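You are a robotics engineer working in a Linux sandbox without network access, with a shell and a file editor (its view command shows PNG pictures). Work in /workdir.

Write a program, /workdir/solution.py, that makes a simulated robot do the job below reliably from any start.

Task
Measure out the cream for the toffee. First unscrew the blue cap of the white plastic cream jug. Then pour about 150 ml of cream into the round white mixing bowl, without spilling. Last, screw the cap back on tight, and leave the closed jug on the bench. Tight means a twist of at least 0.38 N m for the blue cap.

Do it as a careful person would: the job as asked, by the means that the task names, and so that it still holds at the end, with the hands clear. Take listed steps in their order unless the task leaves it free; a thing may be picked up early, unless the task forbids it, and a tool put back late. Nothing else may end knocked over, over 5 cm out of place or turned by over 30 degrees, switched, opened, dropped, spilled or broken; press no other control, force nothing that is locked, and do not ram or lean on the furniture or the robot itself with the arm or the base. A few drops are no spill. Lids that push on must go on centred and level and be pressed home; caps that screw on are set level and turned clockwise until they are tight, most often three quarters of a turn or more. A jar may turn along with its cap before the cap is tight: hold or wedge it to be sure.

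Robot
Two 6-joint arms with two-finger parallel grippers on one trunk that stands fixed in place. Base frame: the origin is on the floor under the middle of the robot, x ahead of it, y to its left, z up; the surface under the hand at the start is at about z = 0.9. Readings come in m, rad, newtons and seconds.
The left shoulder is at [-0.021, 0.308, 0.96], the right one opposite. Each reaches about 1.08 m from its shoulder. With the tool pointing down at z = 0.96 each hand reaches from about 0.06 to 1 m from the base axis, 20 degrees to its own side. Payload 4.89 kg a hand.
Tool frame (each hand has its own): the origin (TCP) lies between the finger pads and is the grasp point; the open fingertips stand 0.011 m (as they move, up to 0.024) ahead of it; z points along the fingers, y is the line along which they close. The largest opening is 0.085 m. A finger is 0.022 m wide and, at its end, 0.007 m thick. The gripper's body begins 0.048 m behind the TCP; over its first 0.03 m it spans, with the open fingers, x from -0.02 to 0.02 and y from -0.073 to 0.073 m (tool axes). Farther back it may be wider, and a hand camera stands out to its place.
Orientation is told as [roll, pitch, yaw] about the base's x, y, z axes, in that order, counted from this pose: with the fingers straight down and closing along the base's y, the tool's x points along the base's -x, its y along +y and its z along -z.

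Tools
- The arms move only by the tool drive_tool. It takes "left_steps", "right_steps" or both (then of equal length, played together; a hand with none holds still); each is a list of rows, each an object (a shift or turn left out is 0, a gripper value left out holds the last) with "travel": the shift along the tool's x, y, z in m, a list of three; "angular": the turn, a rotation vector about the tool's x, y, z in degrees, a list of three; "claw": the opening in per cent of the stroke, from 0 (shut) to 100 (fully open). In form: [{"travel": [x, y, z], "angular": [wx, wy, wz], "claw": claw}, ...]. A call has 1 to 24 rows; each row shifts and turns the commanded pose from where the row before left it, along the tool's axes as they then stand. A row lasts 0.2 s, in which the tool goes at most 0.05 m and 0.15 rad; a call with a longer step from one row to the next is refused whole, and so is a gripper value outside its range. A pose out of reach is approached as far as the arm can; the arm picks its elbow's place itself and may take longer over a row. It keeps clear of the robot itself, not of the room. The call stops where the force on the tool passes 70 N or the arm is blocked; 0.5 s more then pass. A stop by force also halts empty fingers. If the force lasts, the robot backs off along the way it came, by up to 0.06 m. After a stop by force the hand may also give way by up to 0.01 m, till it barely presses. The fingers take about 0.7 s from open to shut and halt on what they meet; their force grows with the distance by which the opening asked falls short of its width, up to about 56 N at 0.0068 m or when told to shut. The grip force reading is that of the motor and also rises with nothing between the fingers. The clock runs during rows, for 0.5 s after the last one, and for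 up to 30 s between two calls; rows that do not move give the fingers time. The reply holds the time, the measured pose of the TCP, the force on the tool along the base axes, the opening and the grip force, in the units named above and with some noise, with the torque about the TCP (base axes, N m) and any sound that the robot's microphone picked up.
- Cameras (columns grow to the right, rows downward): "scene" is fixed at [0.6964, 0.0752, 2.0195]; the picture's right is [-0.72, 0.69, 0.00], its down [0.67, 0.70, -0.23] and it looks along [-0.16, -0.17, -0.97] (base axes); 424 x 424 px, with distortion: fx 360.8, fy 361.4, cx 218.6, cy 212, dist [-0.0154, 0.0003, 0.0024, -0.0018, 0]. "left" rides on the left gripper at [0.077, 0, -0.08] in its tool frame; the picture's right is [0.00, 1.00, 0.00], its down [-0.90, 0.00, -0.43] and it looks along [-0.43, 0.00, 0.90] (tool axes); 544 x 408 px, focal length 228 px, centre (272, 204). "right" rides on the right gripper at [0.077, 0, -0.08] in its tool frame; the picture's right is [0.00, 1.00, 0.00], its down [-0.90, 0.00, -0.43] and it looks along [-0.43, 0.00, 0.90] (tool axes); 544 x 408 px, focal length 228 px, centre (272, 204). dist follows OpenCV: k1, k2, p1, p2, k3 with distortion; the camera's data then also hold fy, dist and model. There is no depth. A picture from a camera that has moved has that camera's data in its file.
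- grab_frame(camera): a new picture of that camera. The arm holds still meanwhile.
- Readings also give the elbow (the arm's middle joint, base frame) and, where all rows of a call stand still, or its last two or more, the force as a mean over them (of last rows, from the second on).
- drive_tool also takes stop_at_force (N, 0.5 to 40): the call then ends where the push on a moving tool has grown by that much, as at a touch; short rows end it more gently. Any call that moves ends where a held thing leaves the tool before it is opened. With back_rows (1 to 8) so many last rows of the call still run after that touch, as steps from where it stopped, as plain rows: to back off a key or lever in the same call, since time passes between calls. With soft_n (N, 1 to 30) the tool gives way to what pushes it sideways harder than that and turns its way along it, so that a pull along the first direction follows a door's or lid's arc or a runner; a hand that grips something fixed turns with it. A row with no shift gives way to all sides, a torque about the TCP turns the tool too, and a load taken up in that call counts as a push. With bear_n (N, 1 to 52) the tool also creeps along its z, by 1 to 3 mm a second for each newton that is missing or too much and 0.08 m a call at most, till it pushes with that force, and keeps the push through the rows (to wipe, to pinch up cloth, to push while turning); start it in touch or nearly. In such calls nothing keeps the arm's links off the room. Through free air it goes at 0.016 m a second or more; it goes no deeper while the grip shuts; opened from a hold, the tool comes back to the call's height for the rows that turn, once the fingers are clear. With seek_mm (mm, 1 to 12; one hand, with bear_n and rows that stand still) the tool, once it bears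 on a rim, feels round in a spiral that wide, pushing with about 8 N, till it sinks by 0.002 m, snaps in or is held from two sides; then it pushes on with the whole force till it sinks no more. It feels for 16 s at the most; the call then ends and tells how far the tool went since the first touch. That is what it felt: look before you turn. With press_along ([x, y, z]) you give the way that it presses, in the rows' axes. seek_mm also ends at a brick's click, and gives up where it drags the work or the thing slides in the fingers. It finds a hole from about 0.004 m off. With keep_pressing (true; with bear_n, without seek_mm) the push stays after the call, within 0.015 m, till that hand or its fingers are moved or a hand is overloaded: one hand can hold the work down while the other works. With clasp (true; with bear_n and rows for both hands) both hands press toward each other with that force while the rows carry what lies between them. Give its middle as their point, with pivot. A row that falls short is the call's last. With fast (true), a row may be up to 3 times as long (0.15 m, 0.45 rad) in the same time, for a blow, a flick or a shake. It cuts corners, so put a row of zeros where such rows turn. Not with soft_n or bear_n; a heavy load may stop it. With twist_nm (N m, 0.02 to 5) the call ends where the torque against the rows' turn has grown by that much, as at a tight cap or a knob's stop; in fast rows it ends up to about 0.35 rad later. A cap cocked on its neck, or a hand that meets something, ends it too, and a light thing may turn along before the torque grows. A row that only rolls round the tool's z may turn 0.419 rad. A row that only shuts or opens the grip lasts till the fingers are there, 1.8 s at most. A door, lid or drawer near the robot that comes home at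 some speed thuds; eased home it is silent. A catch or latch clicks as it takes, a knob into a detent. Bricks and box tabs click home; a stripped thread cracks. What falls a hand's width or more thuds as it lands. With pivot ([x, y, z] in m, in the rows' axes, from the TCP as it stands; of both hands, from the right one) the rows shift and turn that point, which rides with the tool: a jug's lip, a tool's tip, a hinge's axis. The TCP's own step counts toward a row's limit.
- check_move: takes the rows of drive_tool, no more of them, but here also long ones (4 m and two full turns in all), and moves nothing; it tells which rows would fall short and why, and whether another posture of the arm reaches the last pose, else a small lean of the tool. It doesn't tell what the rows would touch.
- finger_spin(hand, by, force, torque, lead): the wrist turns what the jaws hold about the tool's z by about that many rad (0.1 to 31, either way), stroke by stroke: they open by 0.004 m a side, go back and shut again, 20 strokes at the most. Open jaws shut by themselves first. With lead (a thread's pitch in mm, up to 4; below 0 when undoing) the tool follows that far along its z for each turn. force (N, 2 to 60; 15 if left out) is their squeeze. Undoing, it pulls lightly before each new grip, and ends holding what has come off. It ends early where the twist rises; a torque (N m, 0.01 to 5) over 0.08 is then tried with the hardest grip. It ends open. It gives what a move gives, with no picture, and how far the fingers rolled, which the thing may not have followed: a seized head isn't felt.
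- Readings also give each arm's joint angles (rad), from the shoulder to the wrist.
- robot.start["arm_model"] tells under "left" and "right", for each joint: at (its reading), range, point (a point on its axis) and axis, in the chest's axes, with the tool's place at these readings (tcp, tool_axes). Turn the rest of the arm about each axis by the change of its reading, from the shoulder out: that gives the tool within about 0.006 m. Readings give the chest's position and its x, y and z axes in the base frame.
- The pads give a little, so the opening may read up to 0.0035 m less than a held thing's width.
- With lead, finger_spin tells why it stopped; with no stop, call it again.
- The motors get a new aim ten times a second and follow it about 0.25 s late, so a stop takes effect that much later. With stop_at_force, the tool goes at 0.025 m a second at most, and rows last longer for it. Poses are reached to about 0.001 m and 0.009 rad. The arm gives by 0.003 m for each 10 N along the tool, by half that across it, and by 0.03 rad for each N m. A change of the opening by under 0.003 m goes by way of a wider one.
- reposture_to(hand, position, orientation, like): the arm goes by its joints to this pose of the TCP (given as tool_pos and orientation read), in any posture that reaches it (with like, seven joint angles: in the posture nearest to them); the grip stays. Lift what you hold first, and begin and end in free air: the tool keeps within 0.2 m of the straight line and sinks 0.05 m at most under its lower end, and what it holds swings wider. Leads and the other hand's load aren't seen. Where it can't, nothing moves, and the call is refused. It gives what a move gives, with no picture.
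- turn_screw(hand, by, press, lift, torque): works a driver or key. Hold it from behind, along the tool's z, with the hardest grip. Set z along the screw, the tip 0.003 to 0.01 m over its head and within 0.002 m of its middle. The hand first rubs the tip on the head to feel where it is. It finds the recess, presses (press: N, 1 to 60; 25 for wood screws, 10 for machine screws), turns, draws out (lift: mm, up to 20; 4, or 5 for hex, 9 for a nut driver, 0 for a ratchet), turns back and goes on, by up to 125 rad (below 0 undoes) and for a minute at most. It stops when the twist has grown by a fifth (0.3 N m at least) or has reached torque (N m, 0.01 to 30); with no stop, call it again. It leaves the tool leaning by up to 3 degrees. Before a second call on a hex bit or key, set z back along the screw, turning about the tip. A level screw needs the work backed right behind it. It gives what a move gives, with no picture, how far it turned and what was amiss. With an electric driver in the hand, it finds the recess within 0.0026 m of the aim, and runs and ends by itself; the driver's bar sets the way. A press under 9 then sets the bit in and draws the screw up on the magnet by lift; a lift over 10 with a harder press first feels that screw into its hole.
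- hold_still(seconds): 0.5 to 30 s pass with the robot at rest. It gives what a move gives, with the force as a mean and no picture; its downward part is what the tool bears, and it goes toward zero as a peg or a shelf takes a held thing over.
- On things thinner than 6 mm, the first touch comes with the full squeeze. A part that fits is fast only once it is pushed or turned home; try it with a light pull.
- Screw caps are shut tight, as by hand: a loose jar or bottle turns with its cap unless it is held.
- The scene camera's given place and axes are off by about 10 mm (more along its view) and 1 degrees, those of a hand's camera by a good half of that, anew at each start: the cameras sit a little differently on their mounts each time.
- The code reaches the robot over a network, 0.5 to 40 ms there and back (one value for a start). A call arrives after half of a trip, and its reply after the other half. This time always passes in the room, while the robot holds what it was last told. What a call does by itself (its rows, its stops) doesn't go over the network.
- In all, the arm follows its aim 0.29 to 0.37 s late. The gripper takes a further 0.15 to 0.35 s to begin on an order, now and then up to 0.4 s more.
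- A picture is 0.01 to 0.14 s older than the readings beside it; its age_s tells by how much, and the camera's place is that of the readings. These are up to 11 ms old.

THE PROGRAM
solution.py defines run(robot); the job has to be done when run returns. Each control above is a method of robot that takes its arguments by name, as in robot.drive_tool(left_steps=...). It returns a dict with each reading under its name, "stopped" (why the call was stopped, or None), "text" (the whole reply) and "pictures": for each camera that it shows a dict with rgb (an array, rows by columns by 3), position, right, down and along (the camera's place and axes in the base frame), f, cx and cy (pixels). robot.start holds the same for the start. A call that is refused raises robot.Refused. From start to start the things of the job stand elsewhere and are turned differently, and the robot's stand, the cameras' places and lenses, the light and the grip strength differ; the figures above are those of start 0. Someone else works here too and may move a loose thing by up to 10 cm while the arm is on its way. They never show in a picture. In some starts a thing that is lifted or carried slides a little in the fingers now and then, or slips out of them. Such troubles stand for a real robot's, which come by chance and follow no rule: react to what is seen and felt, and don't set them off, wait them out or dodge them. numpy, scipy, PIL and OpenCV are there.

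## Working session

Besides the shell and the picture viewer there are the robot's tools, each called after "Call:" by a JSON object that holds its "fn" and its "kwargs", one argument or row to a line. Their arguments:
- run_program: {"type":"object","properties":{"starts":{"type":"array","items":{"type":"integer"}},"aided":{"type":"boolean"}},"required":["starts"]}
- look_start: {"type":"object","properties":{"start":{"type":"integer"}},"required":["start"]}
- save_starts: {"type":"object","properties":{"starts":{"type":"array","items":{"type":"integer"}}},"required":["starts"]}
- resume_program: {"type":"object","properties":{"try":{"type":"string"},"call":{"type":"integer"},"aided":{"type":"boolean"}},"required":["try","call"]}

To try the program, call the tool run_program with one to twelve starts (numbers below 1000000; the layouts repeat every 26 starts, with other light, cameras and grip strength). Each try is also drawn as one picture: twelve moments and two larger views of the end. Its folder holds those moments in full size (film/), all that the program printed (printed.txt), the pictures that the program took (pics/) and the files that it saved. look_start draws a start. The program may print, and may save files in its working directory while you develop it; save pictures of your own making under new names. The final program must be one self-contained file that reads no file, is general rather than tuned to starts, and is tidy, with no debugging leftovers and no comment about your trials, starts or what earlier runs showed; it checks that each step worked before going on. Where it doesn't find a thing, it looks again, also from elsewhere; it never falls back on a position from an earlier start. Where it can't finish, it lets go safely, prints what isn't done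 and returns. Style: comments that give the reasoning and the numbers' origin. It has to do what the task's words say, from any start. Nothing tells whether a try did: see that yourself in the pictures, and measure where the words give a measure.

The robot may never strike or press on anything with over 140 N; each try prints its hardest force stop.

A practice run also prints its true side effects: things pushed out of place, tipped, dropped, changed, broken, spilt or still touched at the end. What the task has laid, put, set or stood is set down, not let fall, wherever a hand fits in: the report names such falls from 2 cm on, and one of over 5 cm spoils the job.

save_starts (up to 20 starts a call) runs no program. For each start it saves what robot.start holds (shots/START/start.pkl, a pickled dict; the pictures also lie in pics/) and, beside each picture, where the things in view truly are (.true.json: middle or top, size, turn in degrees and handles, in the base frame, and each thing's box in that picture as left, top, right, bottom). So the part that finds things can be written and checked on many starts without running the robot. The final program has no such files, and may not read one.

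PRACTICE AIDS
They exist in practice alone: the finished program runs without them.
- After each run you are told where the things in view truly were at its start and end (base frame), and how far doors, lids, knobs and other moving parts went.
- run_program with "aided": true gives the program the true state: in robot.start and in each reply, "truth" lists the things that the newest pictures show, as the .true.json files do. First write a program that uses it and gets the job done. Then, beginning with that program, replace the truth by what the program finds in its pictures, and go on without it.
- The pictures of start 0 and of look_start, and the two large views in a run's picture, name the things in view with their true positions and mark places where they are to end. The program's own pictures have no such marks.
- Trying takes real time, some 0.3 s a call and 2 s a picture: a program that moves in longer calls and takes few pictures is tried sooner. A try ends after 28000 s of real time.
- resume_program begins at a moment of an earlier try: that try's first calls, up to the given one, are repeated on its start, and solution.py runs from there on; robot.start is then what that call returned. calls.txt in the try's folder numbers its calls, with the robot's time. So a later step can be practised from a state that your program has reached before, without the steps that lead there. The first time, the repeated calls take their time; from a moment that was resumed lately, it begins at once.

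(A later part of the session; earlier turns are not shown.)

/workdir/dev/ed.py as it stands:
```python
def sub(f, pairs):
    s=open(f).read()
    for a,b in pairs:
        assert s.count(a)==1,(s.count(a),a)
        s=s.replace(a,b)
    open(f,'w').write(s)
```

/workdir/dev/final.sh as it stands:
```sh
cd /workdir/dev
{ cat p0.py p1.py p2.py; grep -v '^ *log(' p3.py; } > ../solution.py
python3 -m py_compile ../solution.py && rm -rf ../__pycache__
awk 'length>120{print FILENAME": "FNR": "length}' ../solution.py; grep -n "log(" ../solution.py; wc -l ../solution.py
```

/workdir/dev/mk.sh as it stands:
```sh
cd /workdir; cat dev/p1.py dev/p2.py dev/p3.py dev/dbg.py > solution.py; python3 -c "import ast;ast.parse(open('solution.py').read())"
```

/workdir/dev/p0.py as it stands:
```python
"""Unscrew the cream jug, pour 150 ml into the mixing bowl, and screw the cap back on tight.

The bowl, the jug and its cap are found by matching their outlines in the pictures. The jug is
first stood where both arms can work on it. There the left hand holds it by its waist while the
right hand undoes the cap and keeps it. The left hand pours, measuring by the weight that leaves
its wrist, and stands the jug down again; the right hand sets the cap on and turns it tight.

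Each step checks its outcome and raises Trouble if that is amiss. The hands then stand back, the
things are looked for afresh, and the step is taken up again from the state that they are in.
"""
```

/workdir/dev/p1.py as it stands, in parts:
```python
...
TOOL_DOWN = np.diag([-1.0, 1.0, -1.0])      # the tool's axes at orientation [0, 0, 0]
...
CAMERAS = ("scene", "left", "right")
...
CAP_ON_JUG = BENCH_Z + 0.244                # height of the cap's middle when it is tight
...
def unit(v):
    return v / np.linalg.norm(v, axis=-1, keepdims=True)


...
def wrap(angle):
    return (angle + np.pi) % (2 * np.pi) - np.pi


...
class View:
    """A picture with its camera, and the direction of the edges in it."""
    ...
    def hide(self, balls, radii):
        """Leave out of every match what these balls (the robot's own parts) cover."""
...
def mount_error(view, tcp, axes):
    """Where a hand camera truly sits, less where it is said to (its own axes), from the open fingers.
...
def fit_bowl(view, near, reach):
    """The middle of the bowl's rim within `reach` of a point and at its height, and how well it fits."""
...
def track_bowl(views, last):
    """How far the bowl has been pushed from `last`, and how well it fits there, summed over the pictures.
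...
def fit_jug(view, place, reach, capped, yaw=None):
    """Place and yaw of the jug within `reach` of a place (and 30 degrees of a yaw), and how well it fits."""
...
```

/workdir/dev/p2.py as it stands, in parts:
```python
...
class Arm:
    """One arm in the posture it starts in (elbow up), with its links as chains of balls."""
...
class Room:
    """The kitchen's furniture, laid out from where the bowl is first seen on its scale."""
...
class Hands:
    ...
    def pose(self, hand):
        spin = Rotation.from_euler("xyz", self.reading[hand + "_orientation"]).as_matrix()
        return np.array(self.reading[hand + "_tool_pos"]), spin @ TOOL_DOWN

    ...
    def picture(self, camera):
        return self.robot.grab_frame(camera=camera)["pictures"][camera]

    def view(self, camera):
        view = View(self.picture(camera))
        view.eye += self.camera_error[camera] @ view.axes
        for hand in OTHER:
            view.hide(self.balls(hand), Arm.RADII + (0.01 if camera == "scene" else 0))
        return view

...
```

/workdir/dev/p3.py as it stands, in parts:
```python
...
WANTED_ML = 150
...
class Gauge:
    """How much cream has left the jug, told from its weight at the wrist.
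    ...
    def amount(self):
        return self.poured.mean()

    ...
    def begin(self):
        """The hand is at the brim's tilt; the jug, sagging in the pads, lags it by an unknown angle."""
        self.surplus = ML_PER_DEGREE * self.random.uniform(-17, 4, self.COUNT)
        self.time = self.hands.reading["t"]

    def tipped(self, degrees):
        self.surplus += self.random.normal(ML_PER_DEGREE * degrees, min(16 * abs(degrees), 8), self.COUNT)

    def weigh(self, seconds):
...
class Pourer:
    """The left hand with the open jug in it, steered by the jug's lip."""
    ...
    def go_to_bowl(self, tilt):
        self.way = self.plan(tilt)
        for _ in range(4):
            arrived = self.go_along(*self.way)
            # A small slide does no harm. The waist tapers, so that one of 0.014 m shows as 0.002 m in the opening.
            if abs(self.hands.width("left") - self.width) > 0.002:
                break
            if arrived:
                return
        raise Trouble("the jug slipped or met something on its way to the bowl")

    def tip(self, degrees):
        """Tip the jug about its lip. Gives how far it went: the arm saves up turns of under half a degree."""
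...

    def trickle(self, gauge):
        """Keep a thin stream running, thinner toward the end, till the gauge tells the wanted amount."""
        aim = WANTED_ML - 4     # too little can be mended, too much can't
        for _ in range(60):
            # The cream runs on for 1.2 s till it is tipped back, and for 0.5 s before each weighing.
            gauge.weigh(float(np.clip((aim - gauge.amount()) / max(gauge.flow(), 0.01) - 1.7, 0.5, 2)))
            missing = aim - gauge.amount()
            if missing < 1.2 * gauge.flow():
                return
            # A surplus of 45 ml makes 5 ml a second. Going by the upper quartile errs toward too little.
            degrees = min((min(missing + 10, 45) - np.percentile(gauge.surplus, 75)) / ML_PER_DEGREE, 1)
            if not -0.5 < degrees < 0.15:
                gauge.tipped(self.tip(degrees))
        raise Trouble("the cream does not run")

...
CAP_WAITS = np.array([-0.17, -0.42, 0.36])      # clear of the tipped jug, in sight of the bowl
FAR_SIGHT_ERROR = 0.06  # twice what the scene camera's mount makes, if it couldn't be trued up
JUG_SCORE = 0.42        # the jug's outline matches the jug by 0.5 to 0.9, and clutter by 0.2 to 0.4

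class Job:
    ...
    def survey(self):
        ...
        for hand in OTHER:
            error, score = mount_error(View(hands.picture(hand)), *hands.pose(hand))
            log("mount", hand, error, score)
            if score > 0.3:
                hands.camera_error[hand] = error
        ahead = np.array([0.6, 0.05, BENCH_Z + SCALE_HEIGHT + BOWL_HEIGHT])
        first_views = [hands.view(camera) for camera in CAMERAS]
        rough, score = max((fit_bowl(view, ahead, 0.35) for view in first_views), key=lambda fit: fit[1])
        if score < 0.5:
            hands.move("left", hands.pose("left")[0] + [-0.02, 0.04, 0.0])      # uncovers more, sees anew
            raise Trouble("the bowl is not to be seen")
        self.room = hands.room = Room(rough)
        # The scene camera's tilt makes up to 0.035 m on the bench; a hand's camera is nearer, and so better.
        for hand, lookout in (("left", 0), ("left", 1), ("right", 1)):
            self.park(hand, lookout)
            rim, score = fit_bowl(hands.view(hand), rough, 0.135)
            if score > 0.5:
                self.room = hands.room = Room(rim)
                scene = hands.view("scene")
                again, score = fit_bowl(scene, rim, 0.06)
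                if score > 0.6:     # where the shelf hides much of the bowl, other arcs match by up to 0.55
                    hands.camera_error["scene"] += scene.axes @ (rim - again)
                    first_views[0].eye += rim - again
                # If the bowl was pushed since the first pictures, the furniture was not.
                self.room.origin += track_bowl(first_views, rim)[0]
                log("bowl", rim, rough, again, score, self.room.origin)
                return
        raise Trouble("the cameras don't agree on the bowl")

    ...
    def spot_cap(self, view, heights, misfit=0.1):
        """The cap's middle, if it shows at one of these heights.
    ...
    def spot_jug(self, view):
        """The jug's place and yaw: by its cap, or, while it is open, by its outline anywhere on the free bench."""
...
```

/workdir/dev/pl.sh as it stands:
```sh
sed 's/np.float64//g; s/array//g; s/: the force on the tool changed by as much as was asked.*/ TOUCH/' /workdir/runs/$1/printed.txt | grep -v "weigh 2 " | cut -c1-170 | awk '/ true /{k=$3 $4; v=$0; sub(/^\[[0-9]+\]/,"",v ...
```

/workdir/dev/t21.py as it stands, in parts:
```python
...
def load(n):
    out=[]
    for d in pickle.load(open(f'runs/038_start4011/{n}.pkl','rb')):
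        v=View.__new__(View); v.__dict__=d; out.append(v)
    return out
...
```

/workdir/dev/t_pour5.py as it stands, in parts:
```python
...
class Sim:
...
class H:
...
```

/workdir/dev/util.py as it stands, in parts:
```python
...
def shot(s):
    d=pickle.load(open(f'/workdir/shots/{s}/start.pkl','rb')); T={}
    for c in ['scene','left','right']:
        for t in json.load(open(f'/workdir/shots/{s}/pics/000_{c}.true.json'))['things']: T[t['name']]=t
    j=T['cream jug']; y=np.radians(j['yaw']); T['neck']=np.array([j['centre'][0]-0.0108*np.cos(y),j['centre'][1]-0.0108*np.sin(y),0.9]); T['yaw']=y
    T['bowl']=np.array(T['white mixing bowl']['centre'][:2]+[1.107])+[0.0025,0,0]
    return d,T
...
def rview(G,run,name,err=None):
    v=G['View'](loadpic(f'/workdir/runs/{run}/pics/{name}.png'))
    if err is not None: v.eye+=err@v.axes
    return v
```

Call:
{"fn": "save_starts", "kwargs": {
  "starts": [5040,5041,5042,5043,5044,5045,5046,5047,5048,5049,5050,5051,5052,5053,5054,5055,5056,5057,5058,5059]
}}

```text
shots/5040: start.pkl, pics/000_scene.true.json, pics/000_right.true.json, pics/000_left.true.json
shots/5041: start.pkl, pics/000_scene.true.json, pics/000_right.true.json, pics/000_left.true.json
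shots/5042: start.pkl, pics/000_scene.true.json, pics/000_right.true.json, pics/000_left.true.json
shots/5043: start.pkl, pics/000_scene.true.json, pics/000_right.true.json, pics/000_left.true.json
shots/5044: start.pkl, pics/000_scene.true.json, pics/000_right.true.json, pics/000_left.true.json
shots/5045: start.pkl, pics/000_scene.true.json, pics/000_right.true.json, pics/000_left.true.json
shots/5046: start.pkl, pics/000_scene.true.json, pics/000_right.true.json, pics/000_left.true.json
shots/5047: start.pkl, pics/000_scene.true.json, pics/000_right.true.json, pics/000_left.true.json
shots/5048: start.pkl, pics/000_scene.true.json, pics/000_right.true.json, pics/000_left.true.json
shots/5049: start.pkl, pics/000_scene.true.json, pics/000_right.true.json, pics/000_left.true.json
shots/5050: start.pkl, pics/000_scene.true.json, pics/000_right.true.json, pics/000_left.true.json
shots/5051: start.pkl, pics/000_scene.true.json, pics/000_right.true.json, pics/000_left.true.json
shots/5052: start.pkl, pics/000_scene.true.json, pics/000_right.true.json, pics/000_left.true.json
shots/5053: start.pkl, pics/000_scene.true.json, pics/000_right.true.json, pics/000_left.true.json
shots/5054: start.pkl, pics/000_scene.true.json, pics/000_right.true.json, pics/000_left.true.json
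shots/5055: start.pkl, pics/000_scene.true.json, pics/000_right.true.json, pics/000_left.true.json
shots/5056: start.pkl, pics/000_scene.true.json, pics/000_right.true.json, pics/000_left.true.json
shots/5057: start.pkl, pics/000_scene.true.json, pics/000_right.true.json, pics/000_left.true.json
shots/5058: start.pkl, pics/000_scene.true.json, pics/000_right.true.json, pics/000_left.true.json
shots/5059: start.pkl, pics/000_scene.true.json, pics/000_right.true.json, pics/000_left.true.json
```

Call:
{"fn": "save_starts", "kwargs": {
  "starts": [5060,5061,5062,5063,5064,5065,5066,5067,5068,5069,5070,5071,5072,5073,5074,5075,5076,5077,5103,5129]
}}

```text
shots/5060: start.pkl, pics/000_scene.true.json, pics/000_right.true.json, pics/000_left.true.json
shots/5061: start.pkl, pics/000_scene.true.json, pics/000_right.true.json, pics/000_left.true.json
shots/5062: start.pkl, pics/000_scene.true.json, pics/000_right.true.json, pics/000_left.true.json
shots/5063: start.pkl, pics/000_scene.true.json, pics/000_right.true.json, pics/000_left.true.json
shots/5064: start.pkl, pics/000_scene.true.json, pics/000_right.true.json, pics/000_left.true.json
shots/5065: start.pkl, pics/000_scene.true.json, pics/000_right.true.json, pics/000_left.true.json
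shots/5066: start.pkl, pics/000_scene.true.json, pics/000_right.true.json, pics/000_left.true.json
shots/5067: start.pkl, pics/000_scene.true.json, pics/000_right.true.json, pics/000_left.true.json
shots/5068: start.pkl, pics/000_scene.true.json, pics/000_right.true.json, pics/000_left.true.json
shots/5069: start.pkl, pics/000_scene.true.json, pics/000_right.true.json, pics/000_left.true.json
shots/5070: start.pkl, pics/000_scene.true.json, pics/000_right.true.json, pics/000_left.true.json
shots/5071: start.pkl, pics/000_scene.true.json, pics/000_right.true.json, pics/000_left.true.json
shots/5072: start.pkl, pics/000_scene.true.json, pics/000_right.true.json, pics/000_left.true.json
shots/5073: start.pkl, pics/000_scene.true.json, pics/000_right.true.json, pics/000_left.true.json
shots/5074: start.pkl, pics/000_scene.true.json, pics/000_right.true.json, pics/000_left.true.json
shots/5075: start.pkl, pics/000_scene.true.json, pics/000_right.true.json, pics/000_left.true.json
shots/5076: start.pkl, pics/000_scene.true.json, pics/000_right.true.json, pics/000_left.true.json
shots/5077: start.pkl, pics/000_scene.true.json, pics/000_right.true.json, pics/000_left.true.json
shots/5103: start.pkl, pics/000_scene.true.json, pics/000_right.true.json, pics/000_left.true.json
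shots/5129: start.pkl, pics/000_scene.true.json, pics/000_right.true.json, pics/000_left.true.json
```

```bash
cd /workdir; cat > dev/t23.py <<'E'
import sys; sys.path.insert(0,'/workdir/dev')
import os; os.environ['OMP_NUM_THREADS']=os.environ['OPENBLAS_NUM_THREADS']='1'
from util import *
cv2.setNumThreads(1)
exec(open('dev/p1.py').read()+open('dev/p2.py').read()+open('dev/p3.py').read())
def log(*a): pass
class Rb:
    def grab_frame(self,camera): return self.start
ahead=np.array([0.6,0.05,1.107])
S=sorted(s for s in map(int,os.listdir('shots')) if s>4000)[int(sys.argv[1])::2]
rows=[]
for s in S:
    d,T=shot(s); r=Rb(); r.start=d; J=Job(r); H=J.hands; row=dict(s=s)
    for c in ('left','right'): H.camera_error[c],row['m'+c[0]]=mount_error(View(H.picture(c)),*H.pose(c))
    V=[H.view(c) for c in CAMERAS]; F=[fit_bowl(v,ahead,.35) for v in V]
    row['sc']=[f[1] for f in F]; row['er']=[np.linalg.norm(f[0]-T['bowl']) for f in F]
    rim=T['bowl']-[0.01,0,0]
    again,sc=fit_bowl(V[0],rim,.06); row['again']=sc
    if sc>.6: H.camera_error['scene']+=V[0].axes@(rim-again); V[0].eye+=rim-again
    row['shift'],row['votes']=track_bowl(V,rim)
    J.room=H.room=Room(rim); f=J.spot_jug(V[0])
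    row['jug']=None if f is None else (np.linalg.norm(f[0]-T['neck']),np.degrees(wrap(f[1]-T['yaw'])))
    row['bowl']=T['bowl']; row['neck']=T['neck']; row['l']=d['left_tool_pos']; row['r']=d['right_tool_pos']
    rows.append(row)
pickle.dump(rows,open(f'/tmp/r{sys.argv[1]}.pkl','wb'))
E
python3 dev/t23.py 0 & python3 dev/t23.py 1; wait
python3 - <<'E'
import pickle,numpy as np
np.set_printoptions(precision=3,suppress=True,linewidth=200)
R=sorted(pickle.load(open('/tmp/r0.pkl','rb'))+pickle.load(open('/tmp/r1.pkl','rb')),key=lambda r:r['s'])
print('mount min',sorted((round(min(r['ml'],r['mr']),2),r['s']) for r in R)[:5])
print('winner score',np.sort([max(r['sc']) for r in R])[:6],'err',np.sort([r['er'][np.argmax(r['sc'])] for r in R])[-6:])
print('false scores',np.sort([s for r in R for s,e in zip(r['sc'],r['er']) if e>.05])[-8:])
print('again',[(r['s'],round(float(r['again']),2)) for r in R if r['again']<.68])
print('shift',[(r['s'],r['shift']) for r in R if r['shift'].any()],np.sort([r['votes'] for r in R])[:4])
print('jug none',[(r['s'],r['s']%26) for r in R if r['jug'] is None])
print('jug bad',[(r['s'],r['s']%26,np.array(r['jug'])) for r in R if r['jug'] and (r['jug'][0]>.025 or abs(r['jug'][1])>20)])
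print(np.ptp([r['l'] for r in R],0),np.ptp([r['r'] for r in R],0))
E
```

```text
mount min [(np.float64(0.49), 5037), (np.float64(0.5), 5051), (np.float64(0.5), 5068), (np.float64(0.5), 5103), (np.float64(0.5), 5129)]
winner score [0.792 0.801 0.809 0.817 0.821 0.825] err [0.023 0.026 0.027 0.033 0.034 0.036]
false scores [0.501 0.505 0.506 0.511 0.514 0.53  0.538 0.545]
again [(4011, 0.48), (5031, 0.58)]
shift [] [1.988 2.058 2.074 2.097]
jug none []
jug bad [(5049, 5, array([   0.007, -179.   ])), (5068, 24, array([  0.015, 175.   ]))]
[0.037 0.193 0.057] [0.089 0.282 0.13 ]
```

```bash
cd /workdir; cat > dev/t24.py <<'E'
import sys; sys.path.insert(0,'/workdir/dev')
import os; os.environ['OMP_NUM_THREADS']=os.environ['OPENBLAS_NUM_THREADS']='1'
from util import *
cv2.setNumThreads(1)
exec(open('dev/p1.py').read()+open('dev/p2.py').read()+open('dev/p3.py').read())
def log(*a): pass
G=globals()
M=np.array([[0,1,0],[-.9,0,-.43],[-.43,0,.9]]); M=unit(M)
def tool(v):
    R=v.axes.T@M; return v.eye-R@[0.077,0,-0.08],R
class Rb: pass
runs=sorted(r for r in os.listdir('runs') if r[:3] in('030','035','036','026'))[int(sys.argv[1])::2]
for run in runs:
    s=int(run.split('start')[1]); d,T=shot(s%26); err={}
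    for h in ('left','right'):
        v=rview(G,run,'000_'+h); err[h],m=mount_error(v,v.eye-TOOL_DOWN@[0.077,0,-0.08],TOOL_DOWN)
    P=sorted(f[:-4] for f in os.listdir(f'runs/{run}/pics') if f.endswith('png') and f>'005' and 'scene' not in f)
    def view(n):
        v=rview(G,run,n); t,R=tool(v); v.eye+=err[n[4:]]@v.axes; v.hide(t+Arm.HAND[:,:3]@R.T,Arm.HAND[:,3]); return v
    rim,sb=fit_bowl(view(P[0]),T['bowl'],.135)
    r=Rb(); r.start=d; J=Job(r); J.room=Room(T['bowl']); v=view(P[1]); c=J.spot_cap(v,[CAP_ON_JUG],.16)
    if c is None: print(run,'nocap'); continue
    o=[fit_jug(v,c,.008,True,y) for y in (T['yaw'],T['yaw']+np.pi,None)]
    print(s,'bowl %.2f'%sb,'off %3.0f'%(1000*np.linalg.norm((c-T['neck'])[:2])),'true %.2f flip %.2f full %.2f %4.0f'%(o[0][2],o[1][2],o[2][2],np.degrees(wrap(o[2][1]-T['yaw']))),flush=True)
E
python3 dev/t24.py 0 >/tmp/a.txt & python3 dev/t24.py 1 > /tmp/b.txt; wait; paste /tmp/a.txt /tmp/b.txt
```

```text
2005 bowl 0.79 off   2 true 0.69 flip 0.48 full 0.70   -1	2008 bowl 0.76 off   1 true 0.67 flip 0.76 full 0.76 -179
2010 bowl 0.79 off   2 true 0.84 flip 0.51 full 0.84    0	2015 bowl 0.73 off   2 true 0.72 flip 0.50 full 0.72    0
2017 bowl 0.81 off   3 true 0.79 flip 0.57 full 0.79    1	2021 bowl 0.86 off   2 true 0.84 flip 0.60 full 0.84    1
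2026 bowl 0.85 off   1 true 0.74 flip 0.48 full 0.72    3	2027 bowl 0.88 off   3 true 0.75 flip 0.46 full 0.75   -2
3016 bowl 0.86 off   5 true 0.68 flip 0.61 full 0.68   -2	3018 bowl 0.83 off   4 true 0.67 flip 0.63 full 0.63  175
3021 bowl 0.79 off   1 true 0.69 flip 0.48 full 0.69    1	3023 bowl 0.85 off   1 true 0.70 flip 0.51 full 0.69    1
3025 bowl 0.80 off   2 true 0.74 flip 0.54 full 0.74   -1	3027 bowl 0.82 off   2 true 0.72 flip 0.68 full 0.72    1
3028 bowl 0.87 off   3 true 0.77 flip 0.50 full 0.77   -1	3030 bowl 0.80 off   0 true 0.79 flip 0.48 full 0.80    1
3032 bowl 0.86 off   2 true 0.75 flip 0.47 full 0.75    0	3036 bowl 0.85 off   2 true 0.71 flip 0.51 full 0.73   -4
3037 bowl 0.81 off   0 true 0.77 flip 0.59 full 0.77    0	3039 bowl 0.84 off   2 true 0.69 flip 0.44 full 0.67    1
4004 bowl 0.84 off   1 true 0.75 flip 0.76 full 0.76 -178	4007 bowl 0.80 off   3 true 0.72 flip 0.46 full 0.72   -2
4009 bowl 0.81 off   1 true 0.76 flip 0.49 full 0.76    1	4010 bowl 0.78 off   0 true 0.84 flip 0.73 full 0.85    0
4012 bowl 0.86 off   3 true 0.84 flip 0.52 full 0.84    0	4014 bowl 0.87 off   3 true 0.70 flip 0.42 full 0.72    2
4017 bowl 0.81 off   1 true 0.80 flip 0.57 full 0.80   -1	4019 bowl 0.82 off   2 true 0.71 flip 0.50 full 0.71    2
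4021 bowl 0.77 off   1 true 0.85 flip 0.48 full 0.85   -2	4023 bowl 0.77 off   3 true 0.82 flip 0.60 full 0.82   -2
4026 bowl 0.80 off   1 true 0.77 flip 0.47 full 0.76    2	4028 bowl 0.83 off   1 true 0.74 flip 0.48 full 0.74   -1
4005 bowl 0.86 off   2 true 0.71 flip 0.68 full 0.68 -179	4006 bowl 0.78 off   1 true 0.81 flip 0.64 full 0.80   -1
4008 bowl 0.81 off   1 true 0.79 flip 0.50 full 0.80    0	4011 bowl 0.86 off   0 true 0.68 flip 0.51 full 0.67    0
4013 bowl 0.80 off   2 true 0.80 flip 0.57 full 0.80    0	4015 bowl 0.75 off   2 true 0.69 flip 0.48 full 0.70    1
4016 bowl 0.77 off   2 true 0.63 flip 0.42 full 0.61    0	4018 bowl 0.79 off   0 true 0.78 flip 0.46 full 0.78   -3
4020 bowl 0.71 off   2 true 0.74 flip 0.43 full 0.75    2	4022 bowl 0.80 off   1 true 0.80 flip 0.47 full 0.80    2
4027 bowl 0.74 off   1 true 0.68 flip 0.78 full 0.78  178	4029 bowl 0.88 off   2 true 0.75 flip 0.44 full 0.75   -1
```

```bash
cd /workdir; python3 - <<'E'
import sys; sys.path.insert(0,'dev')
from ed import sub
sub('/workdir/dev/p3.py',[
('''        if score < 0.5:
''','''        if score < BOWL_SCORE:
'''),
('''            if score > 0.5:
''','''            if score > BOWL_SCORE:
'''),
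('''                if score > 0.6:     # where the shelf hides much of the bowl, other arcs match by up to 0.55
''','''                if score > BOWL_SCORE:
'''),
('''FAR_SIGHT_ERROR = 0.06  # twice what the scene camera's mount makes, if it couldn't be trued up
''','''FAR_SIGHT_ERROR = 0.06  # about twice what the scene camera's mount makes where it couldn't be trued up
BOWL_SCORE = 0.6        # a circle matches the rim in plain view by 0.7 to 0.95, and other arcs by up to 0.55
'''),
])
E
sh dev/mk.sh; sed -n '/def survey/,/def park/p' dev/p3.py
```

```text
    def survey(self):
        """Find the bowl, and with it the furniture; true up the cameras."""
        hands = self.hands
        for hand in OTHER:
            error, score = mount_error(View(hands.picture(hand)), *hands.pose(hand))
            log("mount", hand, error, score)
            if score > 0.3:
                hands.camera_error[hand] = error
        ahead = np.array([0.6, 0.05, BENCH_Z + SCALE_HEIGHT + BOWL_HEIGHT])
        first_views = [hands.view(camera) for camera in CAMERAS]
        rough, score = max((fit_bowl(view, ahead, 0.35) for view in first_views), key=lambda fit: fit[1])
        if score < BOWL_SCORE:
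            hands.move("left", hands.pose("left")[0] + [-0.02, 0.04, 0.0])      # uncovers more, sees anew
            raise Trouble("the bowl is not to be seen")
        self.room = hands.room = Room(rough)
        # The scene camera's tilt makes up to 0.035 m on the bench; a hand's camera is nearer, and so better.
        for hand, lookout in (("left", 0), ("left", 1), ("right", 1)):
            self.park(hand, lookout)
            rim, score = fit_bowl(hands.view(hand), rough, 0.135)
            if score > BOWL_SCORE:
                self.room = hands.room = Room(rim)
                scene = hands.view("scene")
                again, score = fit_bowl(scene, rim, 0.06)
                if score > BOWL_SCORE:
                    hands.camera_error["scene"] += scene.axes @ (rim - again)
                    first_views[0].eye += rim - again
                # If the bowl was pushed since the first pictures, the furniture was not.
                self.room.origin += track_bowl(first_views, rim)[0]
                log("bowl", rim, rough, again, score, self.room.origin)
                return
        raise Trouble("the cameras don't agree on the bowl")

    def park(self, hand, lookout=0, others_way=None):
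```

Call:
{"fn": "run_program", "kwargs": {
  "starts": [4011,5031,5049],
  "aided": true
}}

```text
start 4011: the program ran to its end; ended at 415 s after 156 calls; force stops 0; side effects: none; picture: runs/043_start4011/film.png
truly, at the start (base frame, m): cream jug middle [0.489, -0.136, 1.024], turned 156.0 degrees; white mixing bowl middle [0.642, 0.172, 1.042], turned 180.0 degrees; blue cap middle [0.499, -0.14, 1.144], turned 156.0 degrees; bench scale tare key middle [0.5, 0.101, 0.939], slid to -0.0 (shut 0.0, open 0.002); round cake tin middle [0.434, -0.612, 1.183], turned -140.0 degrees
truly, at the end (base frame, m): cream jug middle [0.523, -0.116, 1.024], turned -15.0 degrees; white mixing bowl middle [0.642, 0.172, 1.042], turned 180.0 degrees; blue cap middle [0.513, -0.113, 1.144], turned -104.0 degrees; hob power key middle [0.487, 0.387, 0.964], slid to -0.0 (shut 0.0, open 0.002); bench scale power key middle [0.5, 0.241, 0.939], slid to -0.0 (shut 0.0, open 0.002); butter piece middle [0.619, 0.451, 1.059], turned -168.0 degrees; hob plus key middle [0.487, 0.435, 0.964], slid to -0.0 (shut 0.0, open 0.002); bench scale tare key middle [0.5, 0.101, 0.939], slid to -0.0 (shut 0.0, open 0.002); hob minus key middle [0.487, 0.473, 0.964], slid to -0.0 (shut 0.0, open 0.002); round cake tin middle [0.434, -0.612, 1.183], turned -140.0 degrees; bench scale middle [0.603, 0.172, 0.939], turned -90.0 degrees
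truly, parts that move: bench scale tare key slides from 0 (shut) to 2 (open) mm: -0 at the start, -0 to -0 on the way, -0 at the end; hob power key slides from 0 (shut) to 2 (open) mm: -0 at the start, -0 to -0 on the way, -0 at the end; bench scale power key slides from 0 (shut) to 2 (open) mm: -0 at the start, -0 to -0 on the way, -0 at the end; hob plus key slides from 0 (shut) to 2 (open) mm: -0 at the start, -0 to -0 on the way, -0 at the end; hob minus key slides from 0 (shut) to 2 (open) mm: -0 at the start, -0 to -0 on the way, -0 at the end
OP drive_tool stopped in row 13 (left hand): the force on the tool changed by as much as was asked; the commanded pose now l 
[339]     true cream jug [0.526, -0.116, 1.024] -14.000 0
[339]     true blue cap [0.515, -0.119, 1.225] 167.000 1
[339] check_jug [ 0.5145 -0.1205  0.9   ] [ 0.516 -0.114  0.9  ] -13.000 0.693 was [ 0.5145 -0.1205  0.9   ] -15.000
[342]     true cream jug [0.526, -0.116, 1.024] -14.000 0
[342]     true blue cap [0.515, -0.12, 1.225] 167.000 1
[342] check_jug [ 0.516 -0.114  0.9  ] [ 0.516 -0.114  0.9  ] -13.000 0.698 was [ 0.516 -0.114  0.9  ] -13.000
[350]     true cream jug [0.526, -0.116, 1.024] -14.000 0
[350]     true blue cap [0.515, -0.12, 1.225] 167.000 1
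[350] check_jug [ 0.516 -0.114  0.9  ] [ 0.516 -0.112  0.9  ] -15.000 0.626 was [ 0.516 -0.114  0.9  ] -13.000
[350]     true cream jug [0.526, -0.116, 1.024] -14.000 0
[350]     true blue cap [0.515, -0.12, 1.225] 167.000 1
[350] measure_cap [ 0.5148 -0.1211  1.2231] [-0.0115 -0.0069  0.    ] 0.004
[356]   STOP drive_tool stopped in row 12 (right hand): the force on the tool changed by as much as was asked; the commanded pose now  
[356] touch [ 0.0016 -0.0012  0.0061]
[361]   STOP drive_tool stopped in row 3 (right hand): it sank and bears again, or is held from two sides; the commanded pose is now t 
[361] seek [-0.0009 -0.0026 -0.0022]
[364]     true cream jug [0.526, -0.116, 1.024] -14.000 0
[364]     true blue cap [0.515, -0.113, 1.147] 167.000 0
[364] spot_cap [(array([ 0.5157, -0.1133,  1.1441]), np.float64(0.014))]
[364] check_jug [ 0.5157 -0.1133  1.1441] [ 0.5147 -0.1138  0.9   ] -13.000 0.629 was [ 0.516 -0.112  0.9  ] -15.000
[364]     true cream jug [0.526, -0.116, 1.024] -14.000 0
[364]     true blue cap [0.515, -0.113, 1.147] 167.000 0
[364] measure_cap [ 0.5155 -0.1137  1.1449] [0. 0. 0.] 0.012
[364] HIGH 2.748
[397]   STOP finger_spin the twist at the wrist rose to the torque asked for 4.328
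[403]     true cream jug [0.523, -0.116, 1.024] -15.000 0
[403]     true blue cap [0.513, -0.113, 1.144] -104.000 0
[403] spot_cap [(array([ 0.5132, -0.1143,  1.1437]), np.float64(0.022))]
[403] check_jug [ 0.5132 -0.1143  1.1437] [ 0.5132 -0.1133  0.9   ] -14.000 0.639 was [ 0.5157 -0.1133  0.9   ] -13.000
[403]     true cream jug [0.523, -0.116, 1.024] -15.000 0
[403]     true blue cap [0.513, -0.113, 1.144] -104.000 0
[403] measure_cap [ 0.5135 -0.1134  1.1418] [0. 0. 0.] 0.016
[403] HIGH -0.410
Poured 142 ml of cream, by weight.
[415] END real 1472.759 cpu 62.066

start 5031: the program ran to its end; ended at 495 s after 170 calls; force stops 0; side effects: none; picture: runs/043_start5031/film.png
truly, at the start (base frame, m): cream jug middle [0.677, -0.298, 1.024], turned 39.0 degrees; white mixing bowl middle [0.692, 0.122, 1.042], turned 180.0 degrees; blue cap middle [0.669, -0.305, 1.144], turned 39.0 degrees; bench scale tare key middle [0.55, 0.051, 0.939], slid to -0.0 (shut 0.0, open 0.002); round cake tin middle [0.485, -0.662, 1.183], turned -140.0 degrees; bench scale power key middle [0.55, 0.191, 0.939], slid to -0.0 (shut 0.0, open 0.002)
truly, at the end (base frame, m): cream jug middle [0.561, -0.18, 1.024], turned -29.0 degrees; white mixing bowl middle [0.692, 0.122, 1.042], turned -180.0 degrees; blue cap middle [0.552, -0.174, 1.144], turned 46.0 degrees; hob power key middle [0.537, 0.337, 0.964], slid to -0.0 (shut 0.0, open 0.002); pin magnet middle [0.812, 0.052, 1.316], turned 0.0 degrees; butter piece middle [0.669, 0.401, 1.059], turned -168.0 degrees; bench scale power key middle [0.55, 0.191, 0.939], slid to -0.0 (shut 0.0, open 0.002); hob plus key middle [0.537, 0.385, 0.964], slid to -0.0 (shut 0.0, open 0.002); hob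 minus key middle [0.537, 0.423, 0.964], slid to -0.0 (shut 0.0, open 0.002); bench scale tare key middle [0.55, 0.051, 0.939], slid to -0.0 (shut 0.0, open 0.002); butter piece middle [0.73, 0.395, 1.063], turned -162.0 degrees; butter piece middle [0.66, 0.488, 1.066], turned -180.0 degrees; round cake tin middle [0.485, -0.662, 1.183], turned -140.0 degrees; bench scale middle [0.653, 0.122, 0.939], turned -90.0 degrees; butter piece middle [0.722, 0.453, 1.058], turned -166.0 degrees
truly, parts that move: bench scale tare key slides from 0 (shut) to 2 (open) mm: -0 at the start, -0 to -0 on the way, -0 at the end; bench scale power key slides from 0 (shut) to 2 (open) mm: -0 at the start, -0 to -0 on the way, -0 at the end; hob power key slides from 0 (shut) to 2 (open) mm: -0 at the start, -0 to -0 on the way, -0 at the end; hob plus key slides from 0 (shut) to 2 (open) mm: -0 at the start, -0 to -0 on the way, -0 at the end; hob minus key slides from 0 (shut) to 2 (open) mm: -0 at the start, -0 to -0 on the way, -0 at the end
opped in row 10 (left hand): the force on the tool changed by as much as was asked; the commanded pose now l 
[416]     true cream jug [0.563, -0.179, 1.024] -26.000 0
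[416]     true blue cap [0.558, -0.174, 1.221] -25.000 0
[416] check_jug [ 0.5598 -0.1751  0.9   ] [ 0.5523 -0.1746  0.9   ] -26.000 0.687 was [ 0.5598 -0.1751  0.9   ] -22.000
[420]     true cream jug [0.563, -0.179, 1.024] -26.000 0
[420]     true blue cap [0.558, -0.174, 1.221] -25.000 0
[420] check_jug [ 0.5523 -0.1746  0.9   ] [ 0.5523 -0.1746  0.9   ] -27.000 0.686 was [ 0.5523 -0.1746  0.9   ] -26.000
[429]     true cream jug [0.563, -0.18, 1.024] -27.000 0
[429]     true blue cap [0.558, -0.174, 1.221] -25.000 0
[429] check_jug [ 0.5523 -0.1746  0.9   ] [ 0.5528 -0.1756  0.9   ] -26.000 0.597 was [ 0.5523 -0.1746  0.9   ] -27.000
[429]     true cream jug [0.563, -0.18, 1.024] -27.000 0
[429]     true blue cap [0.558, -0.174, 1.221] -26.000 0
[429] measure_cap [ 0.5572 -0.1748  1.219 ] [-0.0159 -0.0279  0.    ] 0.009
[435]   STOP drive_tool stopped in row 14 (right hand): the force on the tool changed by as much as was asked; the commanded pose now  
[435] touch [ 0.0008 -0.0022  0.004 ]
[441]   STOP drive_tool stopped in row 3 (right hand): it sank and bears again, or is held from two sides; the commanded pose is now t 
[441] seek [-0.0012 -0.0002 -0.0045]
[444]     true cream jug [0.562, -0.18, 1.024] -27.000 0
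[444]     true blue cap [0.553, -0.175, 1.147] -41.000 0
[444] spot_cap [(array([ 0.5522, -0.1751,  1.1442]), np.float64(0.02))]
[444] check_jug [ 0.5522 -0.1751  1.1442] [ 0.5522 -0.1756  0.9   ] -27.000 0.586 was [ 0.5528 -0.1756  0.9   ] -26.000
[444]     true cream jug [0.562, -0.18, 1.024] -27.000 0
[444]     true blue cap [0.553, -0.175, 1.147] -41.000 0
[444] measure_cap [ 0.5518 -0.1758  1.146 ] [0. 0. 0.] 0.017
[444] HIGH 3.069
[478]   STOP finger_spin the twist at the wrist rose to the torque asked for 4.294
[484]     true cream jug [0.561, -0.18, 1.024] -29.000 0
[484]     true blue cap [0.552, -0.174, 1.144] 46.000 0
[484] spot_cap [(array([ 0.5507, -0.1754,  1.1439]), np.float64(0.015))]
[484] check_jug [ 0.5507 -0.1754  1.1439] [ 0.5502 -0.1764  0.9   ] -26.000 0.612 was [ 0.5522 -0.1751  0.9   ] -27.000
[484]     true cream jug [0.561, -0.18, 1.024] -29.000 0
[484]     true blue cap [0.552, -0.174, 1.144] 46.000 0
[484] measure_cap [ 0.551  -0.1751  1.1428] [0. 0. 0.] 0.014
[484] HIGH -0.055
Poured 143 ml of cream, by weight.
[495] END real 1709.910 cpu 17.710

start 5049: the program ran to its end; ended at 389 s after 155 calls; force stops 0; side effects: none; picture: runs/043_start5049/film.png
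truly, at the start (base frame, m): cream jug middle [0.449, -0.074, 1.024], turned 95.0 degrees; white mixing bowl middle [0.692, 0.172, 1.042], turned 180.0 degrees; blue cap middle [0.45, -0.085, 1.144], turned 95.0 degrees; bench scale tare key middle [0.55, 0.101, 0.939], slid to -0.0 (shut 0.0, open 0.002); bench scale power key middle [0.55, 0.241, 0.939], slid to -0.0 (shut 0.0, open 0.002); pin magnet middle [0.812, 0.102, 1.316], turned 0.0 degrees
truly, at the end (base frame, m): cream jug middle [0.567, -0.132, 1.024], turned -27.0 degrees; white mixing bowl middle [0.692, 0.172, 1.042], turned 180.0 degrees; blue cap middle [0.557, -0.127, 1.144], turned -118.0 degrees; pin magnet middle [0.812, 0.102, 1.316], turned 0.0 degrees; hob power key middle [0.537, 0.387, 0.964], slid to -0.0 (shut 0.0, open 0.002); bench scale power key middle [0.55, 0.241, 0.939], slid to -0.0 (shut 0.0, open 0.002); butter piece middle [0.669, 0.451, 1.059], turned -168.0 degrees; hob plus key middle [0.537, 0.435, 0.964], slid to -0.0 (shut 0.0, open 0.002); bench scale tare key middle [0.55, 0.101, 0.939], slid to -0.0 (shut 0.0, open 0.002); hob minus key middle [0.537, 0.473, 0.964], slid to -0.0 (shut 0.0, open 0.002); butter piece middle [0.73, 0.445, 1.063], turned -162.0 degrees; round cake tin middle [0.484, -0.612, 1.183], turned -140.0 degrees; butter piece middle [0.66, 0.538, 1.066], turned 180.0 degrees; bench scale middle [0.653, 0.172, 0.939], turned -90.0 degrees; butter piece middle [0.722, 0.503, 1.058], turned -166.0 degrees
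truly, parts that move: bench scale tare key slides from 0 (shut) to 2 (open) mm: -0 at the start, -0 to -0 on the way, -0 at the end; bench scale power key slides from 0 (shut) to 2 (open) mm: -0 at the start, -0 to -0 on the way, -0 at the end; hob power key slides from 0 (shut) to 2 (open) mm: -0 at the start, -0 to -0 on the way, -0 at the end; hob plus key slides from 0 (shut) to 2 (open) mm: -0 at the start, -0 to -0 on the way, -0 at the end; hob minus key slides from 0 (shut) to 2 (open) mm: -0 at the start, -0 to -0 on the way, -0 at the end
ged by as much as was asked; the commanded pose now li 
[290] set_down 8.905 [-1.8766  0.6702  0.    ]
[294]   STOP drive_tool stopped in row 13 (left hand): the force on the tool changed by as much as was asked; the commanded pose now l 
[299]     true cream jug [0.567, -0.132, 1.024] -27.000 0
[299]     true blue cap [0.556, -0.133, 1.222] 152.000 0
[299] check_jug [ 0.5583 -0.1312  0.9   ] [ 0.5573 -0.1282  0.9   ] -26.000 0.650 was [ 0.5583 -0.1312  0.9   ] -27.000
[304]     true cream jug [0.567, -0.132, 1.024] -27.000 0
[304]     true blue cap [0.556, -0.133, 1.222] 152.000 0
[304] check_jug [ 0.5573 -0.1282  0.9   ] [ 0.5563 -0.1277  0.9   ] -26.000 0.659 was [ 0.5573 -0.1282  0.9   ] -26.000
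[311]     true cream jug [0.567, -0.132, 1.024] -27.000 0
[311]     true blue cap [0.556, -0.133, 1.222] 152.000 0
[311] check_jug [ 0.5563 -0.1277  0.9   ] [ 0.5583 -0.1272  0.9   ] -27.000 0.570 was [ 0.5563 -0.1277  0.9   ] -26.000
[311]     true cream jug [0.567, -0.132, 1.024] -27.000 0
[311]     true blue cap [0.556, -0.133, 1.222] 152.000 0
[311] measure_cap [ 0.5563 -0.1333  1.2207] [-0.0254 -0.0208  0.    ] 0.008
[316]   STOP drive_tool stopped in row 12 (right hand): the force on the tool changed by as much as was asked; the commanded pose now  
[316] touch [0.0013 0.0015 0.0064]
[334] seek [-0.0006 -0.0001 -0.0017]
[338]     true cream jug [0.567, -0.132, 1.024] -27.000 0
[338]     true blue cap [0.557, -0.127, 1.147] 153.000 0
[338] spot_cap [(array([ 0.5576, -0.1266,  1.1443]), np.float64(0.018))]
[338] check_jug [ 0.5576 -0.1266  1.1443] [ 0.5566 -0.1271  0.9   ] -26.000 0.565 was [ 0.5583 -0.1272  0.9   ] -27.000
[338]     true cream jug [0.567, -0.132, 1.024] -27.000 0
[338]     true blue cap [0.557, -0.127, 1.147] 153.000 0
[338] measure_cap [ 0.5574 -0.1272  1.1456] [0. 0. 0.] 0.013
[338] HIGH 3.182
[373]   STOP finger_spin the twist at the wrist rose to the torque asked for 4.346
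[378]     true cream jug [0.567, -0.132, 1.024] -27.000 0
[378]     true blue cap [0.557, -0.127, 1.144] -118.000 0
[378] spot_cap [(array([ 0.5566, -0.1274,  1.1439]), np.float64(0.016))]
[378] check_jug [ 0.5566 -0.1274  1.1439] [ 0.5571 -0.1264  0.9   ] -26.000 0.601 was [ 0.5576 -0.1266  0.9   ] -26.000
[378]     true cream jug [0.567, -0.132, 1.024] -27.000 0
[378]     true blue cap [0.557, -0.127, 1.144] -118.000 0
[378] measure_cap [ 0.5568 -0.1267  1.1426] [0. 0. 0.] 0.016
[378] HIGH 0.166
Poured 144 ml of cream, by weight.
[389] END real 1552.875 cpu 18.838
```

```bash
cd /workdir; for s in 4011 5031 5049; do echo == $s; sh dev/pl.sh 043_start$s | grep -E "bowl|^[a-z_]+:|weigh 25|pour plan|left hand\) TOUCH" | cut -c1-130; done; sh dev/final.sh; cp solution.py dev/final_v3.py
```

```text
== 4011
[9] track_bowl [0. 0. 0.] 2.009
[9] bowl [0.632 0.175 1.107] [0.633 0.17  1.107] [0.637 0.169 1.107] 0.511 [0.632 0.175 0.9  ]
pour: the jug no longer hangs in the left hand
[198] track_bowl [0. 0. 0.] 1.621
[198] pour plan 0.003 [0.613  0.0771 1.177 ]
[210] track_bowl [0. 0. 0.] 0.882
[311] weigh 25 140.670 est 142.216 3.319 surplus [-261.935  -248.1307] lag 7.267 10.330
[332]   STOP drive_tool stopped in row 13 (left hand) TOUCH
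== 5031
[8] track_bowl [0. 0. 0.] 2.351
[8] bowl [0.679 0.128 1.107] [0.678 0.125 1.107] [0.687 0.11  1.107] 0.579 [0.679 0.128 0.9  ]
[151] track_bowl [0. 0. 0.] 1.227
[151] pour plan 0.003 [0.6603 0.0305 1.1768]
[155]   STOP drive_tool stopped in row 5 (left hand) TOUCH
[167] track_bowl [0. 0. 0.] 1.077
[259] weigh 25 140.412 est 141.185 2.881 surplus [-254.5827 -238.8839] lag 7.686 10.307
[301] weigh 25 137.296 est 140.015 2.390 surplus [-264.0531 -241.0781] lag 7.021 10.307
[343] weigh 25 140.399 est 141.182 2.507 surplus [-286.2483 -256.2804] lag 7.147 10.307
[388] weigh 25 143.493 est 142.816 2.763 surplus [-256.824  -223.1025] lag 7.296 10.308
[410]   STOP drive_tool stopped in row 10 (left hand) TOUCH
== 5049
[9] track_bowl [0. 0. 0.] 2.430
[9] bowl [0.68  0.173 1.107] [0.677 0.17  1.107] [0.714 0.183 1.107] 0.840 [0.68  0.173 0.9  ]
unscrew: the jug no longer hangs in the right hand
[148] track_bowl [0. 0. 0.] 1.745
[148] pour plan 0.003 [0.6622 0.0741 1.1772]
[161] track_bowl [0. 0. 0.] 1.846
[270] weigh 25 144.568 est 144.431 3.063 surplus [-236.0108 -217.8881] lag 7.621 10.378
[274]   STOP drive_tool stopped in row 8 (left hand) TOUCH
[294]   STOP drive_tool stopped in row 13 (left hand) TOUCH
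157:    light = np.log((view.rgb.mean(2) + 5) / (np.median(view.rgb) + 5))
664:        self.lag = np.exp(self.random.uniform(np.log(4), np.log(16), self.COUNT))
1288 ../solution.py
```

```bash
cd /workdir; grep weigh runs/043_start5031/printed.txt | sed -n '20,50p' | cut -c1-90; grep -h "weigh 25" runs/02[5-9]*/printed.txt runs/034*/printed.txt | awk '{printf "%s:%s/%s ", $1,$4,$6}'; sed -n 1,60p dev/t_pour5.py | head -70
```

```text
[230] weigh 2.000 133.300 est 138.103 5.855 surplus [ 7.7489 21.7784] lag 7.973 10.308
[232] weigh 2.000 147.602 est 144.267 5.840 surplus [ 5.8596 18.7983] lag 8.334 10.308
[259] weigh 25 140.412 est 141.185 2.881 surplus [-254.5827 -238.8839] lag 7.686 10.307
[261] weigh 2.000 143.471 est 141.323 2.818 surplus [-254.6344 -238.4269] lag 7.710 10.307
[265] weigh 2.000 141.432 est 141.346 2.794 surplus [-191.5202 -170.6499] lag 7.708 10.307
[268] weigh 2.000 142.456 est 141.438 2.763 surplus [-129.9923 -106.2341] lag 7.723 10.307
[272] weigh 2.000 136.335 est 141.163 2.696 surplus [-75.3541 -48.5359] lag 7.687 10.307
[274] weigh 1.454 150.614 est 145.472 5.335 surplus [-6.6778 15.3808] lag 7.795 10.308
[301] weigh 25 137.296 est 140.015 2.390 surplus [-264.0531 -241.0781] lag 7.021 10.307
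[304] weigh 2.000 143.414 est 140.136 2.363 surplus [-264.8055 -240.5646] lag 7.052 10.307
[307] weigh 2.000 155.662 est 140.767 2.684 surplus [-207.2778 -180.1303] lag 7.177 10.307
[310] weigh 2.000 136.288 est 140.538 2.314 surplus [-152.1353 -122.4673] lag 7.140 10.307
[314] weigh 2.000 117.925 est 139.783 2.268 surplus [-97.2197 -65.3506] lag 6.979 10.307
[316] weigh 1.213 166.810 est 149.364 7.824 surplus [ 5.7167 26.7019] lag 6.750 10.306
[343] weigh 25 140.399 est 141.182 2.507 surplus [-286.2483 -256.2804] lag 7.147 10.307
[346] weigh 2.000 146.521 est 141.417 2.524 surplus [-285.116  -255.2577] lag 7.177 10.307
[349] weigh 2.000 139.383 est 141.308 2.472 surplus [-226.2935 -192.7607] lag 7.170 10.307
[352] weigh 2.000 135.299 est 141.060 2.403 surplus [-155.1011 -119.3309] lag 7.145 10.307
[356] weigh 2.000 141.417 est 141.081 2.473 surplus [-100.8855  -62.3651] lag 7.148 10.307
[359] weigh 2.000 142.438 est 142.069 3.768 surplus [-42.9329  -2.0571] lag 7.161 10.307
[361] weigh 0.500 150.596 est 145.553 6.562 surplus [-15.3169  19.2522] lag 7.175 10.307
[388] weigh 25 143.493 est 142.816 2.763 surplus [-256.824  -223.1025] lag 7.296 10.308
Poured 143 ml of cream, by weight.
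[278]:150.999/149.908 [326]:146.327/147.246 import sys; sys.path.insert(0,'/workdir/dev')
import numpy as np
exec(open('dev/p1.py').read()+open('dev/p2.py').read()+open('dev/p3.py').read())
def log(*a): pass
K=0.00981
class Sim:
    def __init__(s,r):
        s.r=r; s.t=0; s.m=0; s.a=s.c=-50; s.slope=r.uniform(52,78); s.on=r.normal(6,1.5); s.p=r.uniform(1,1.5); s.tau=np.exp(r.uniform(np.log(3.5),np.log(11)))
    def run(s,T):
        ms=[]
        for _ in range(int(round(T/0.1))):
            e=max(0,(s.a-s.on)*s.slope-s.m); s.m+=0.1*40*(e/40)**s.p/s.tau; s.t+=0.1; ms.append(s.m)
        return np.mean(ms)
    def tip(s,d):
        s.run(0.4); s.c+=d; a=s.a
        if abs(s.c-s.a)>0.45: s.a=s.c+s.r.normal(0,0.15); s.on+=s.r.normal(0,0.12)
        s.run(0.5); return s.a-a+s.r.normal(0,0.04)
    def load(s,T): s.run(0.5); m=s.run(T); return 10.3-K*m+s.r.normal()*0.13/T**.5
class H:
    def __init__(s,S): s.S=S; s.reading={'t':0}
    def weigh(s,h,T): w=s.S.load(T); s.reading['t']=s.S.t; return w
def policy(meas=False,slope=53,noise=.12,extra=8,gain=1,cap=45,ok=8,W=20,W2=15,stopm=4,first=150,short=False,minstep=0.15,lead=1.2,Tmax=2,dead=False,ahead=1.7):
    global ML_PER_DEGREE
    ML_PER_DEGREE=slope; Gauge.NOISE=noise
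    def f(S):
        h=H(S); g=Gauge(h,W); S.t=0; h.reading['t']=0; S.a=S.c=-1; g.begin()
        def tip(d):
            e=S.tip(d)
            if not meas: g.tipped(d)
            elif abs(e)>0.15: g.tipped(e)
        for k in range(4):
            goal=first if k==0 else 150
            for _ in range(70):
                T=float(np.clip((goal-g.amount()-stopm)/(g.flow()+.01)-ahead,0.5,Tmax)) if short else 2
                g.weigh(T); missing=goal-g.amount()
                if missing<stopm+(lead if short else 1.7)*g.flow(): break
                d=min((min(gain*missing+extra,cap)-np.percentile(g.surplus,75))/slope,1)
                if not -0.5<d<minstep: tip(np.copysign(max(abs(d),0.55),d) if dead else d)
            tip(-4); g.weigh(W2)
            if g.amount()>150-ok: break
    return f
Gauge.COUNT=1500
for kw in eval(sys.argv[1]):
    r=np.random.default_rng(1); o=[]
    for i in range(600):
        S=Sim(r); policy(**kw)(S); o.append((S.m,S.t))
    o=np.array(o); print(kw,'\n    mean %.1f sd %.1f'%(o[:,0].mean(),o[:,0].std()),np.percentile(o[:,0],[0,2,98,100]).round(),'t %.0f'%o[:,1].mean(),'>10: %.3f >15: %.3f'%((abs(o[:,0]-150)>10).mean(),(abs(o[:,0]-150)>15).mean()),flush=True)
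```

```bash
cd /workdir; python3 - <<'E'
import sys; sys.path.insert(0,'dev')
from ed import sub
sub('/workdir/dev/p3.py',[
('''    def trickle(self, gauge):
        """Keep a thin stream running, thinner toward the end, till the gauge tells the wanted amount."""
        aim = WANTED_ML - 4     # too little can be mended, too much can't
''','''    def trickle(self, gauge, aim):
        """Keep a thin stream running, thinner toward the end, till the gauge tells `aim` millilitres."""
'''),
('''        for _ in range(4):
            self.trickle(gauge)
''','''        for aim in [WANTED_ML - 4] + 3 * [WANTED_ML]:       # too little can be mended, too much can't
            self.trickle(gauge, aim)
''')])
E
cat > dev/t_pour6.py <<'E'
exec(open('/workdir/dev/t_pour5.py').read().split('def policy')[0])
Gauge.COUNT=1500
for first,again,ok in eval(sys.argv[1]):
    r=np.random.default_rng(1); o=[]
    for i in range(1500):
        S=Sim(r); h=H(S); g=Gauge(h,30); S.t=0; h.reading['t']=0; S.a=S.c=-1; g.begin(); P=Pourer.__new__(Pourer); P.tip=S.tip
        for aim in [first]+3*[again]:
            P.trickle(g,aim); g.tipped(P.tip(-4)); g.weigh(25)
            if g.amount()>ok: break
        o.append((S.m,S.t,g.amount()))
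    o=np.array(o); print(first,again,ok,'mean %.1f sd %.1f'%(o[:,0].mean(),o[:,0].std()),'est %.1f %.1f'%(o[:,2].mean(),o[:,2].std()),'t %.0f'%o[:,1].mean(),'>10: %.3f <135: %.3f >165 %.3f'%((abs(o[:,0]-150)>10).mean(),(o[:,0]<135).mean(),(o[:,0]>165).mean()),flush=True)
E
export OMP_NUM_THREADS=1; python3 dev/t_pour6.py "[(146,146,142),(146,150,142),(146,150,144)]" & python3 dev/t_pour6.py "[(144,150,144),(142,149,145),(144,148,144)]"; wait
```

```text
146 146 142 mean 149.1 sd 6.2 est 149.0 5.2 t 105 >10: 0.096 <135: 0.002 >165 0.024
144 150 144 mean 151.5 sd 6.7 est 151.3 6.0 t 118 >10: 0.122 <135: 0.000 >165 0.046
146 150 142 mean 150.0 sd 6.4 est 149.8 5.7 t 103 >10: 0.111 <135: 0.000 >165 0.022
142 149 145 mean 152.2 sd 6.5 est 151.9 5.6 t 132 >10: 0.133 <135: 0.000 >165 0.045
146 150 144 mean 151.4 sd 6.6 est 151.1 5.8 t 109 >10: 0.111 <135: 0.000 >165 0.035
144 148 144 mean 150.8 sd 6.5 est 150.6 5.6 t 119 >10: 0.102 <135: 0.001 >165 0.034
```

```bash
cd /workdir; python3 - <<'E'
import sys; sys.path.insert(0,'dev')
from ed import sub
sub('/workdir/dev/p3.py',[
('''    def trickle(self, gauge, aim):
        """Keep a thin stream running, thinner toward the end, till the gauge tells `aim` millilitres."""
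''','''    def trickle(self, gauge):
        """Keep a thin stream running, thinner toward the end, till the gauge tells the wanted amount."""
        aim = WANTED_ML - 4     # too little can be mended, too much can't
'''),
('''        for aim in [WANTED_ML - 4] + 3 * [WANTED_ML]:       # too little can be mended, too much can't
            self.trickle(gauge, aim)
''','''        for _ in range(4):
            self.trickle(gauge)
''')])
E
sh dev/final.sh; cmp solution.py dev/final_v3.py && echo same; grep -niE "start [0-9]|trial|earlier run|debug|truth|open\(" solution.py
```

```text
157:    light = np.log((view.rgb.mean(2) + 5) / (np.median(view.rgb) + 5))
664:        self.lag = np.exp(self.random.uniform(np.log(4), np.log(16), self.COUNT))
1288 ../solution.py
same
```

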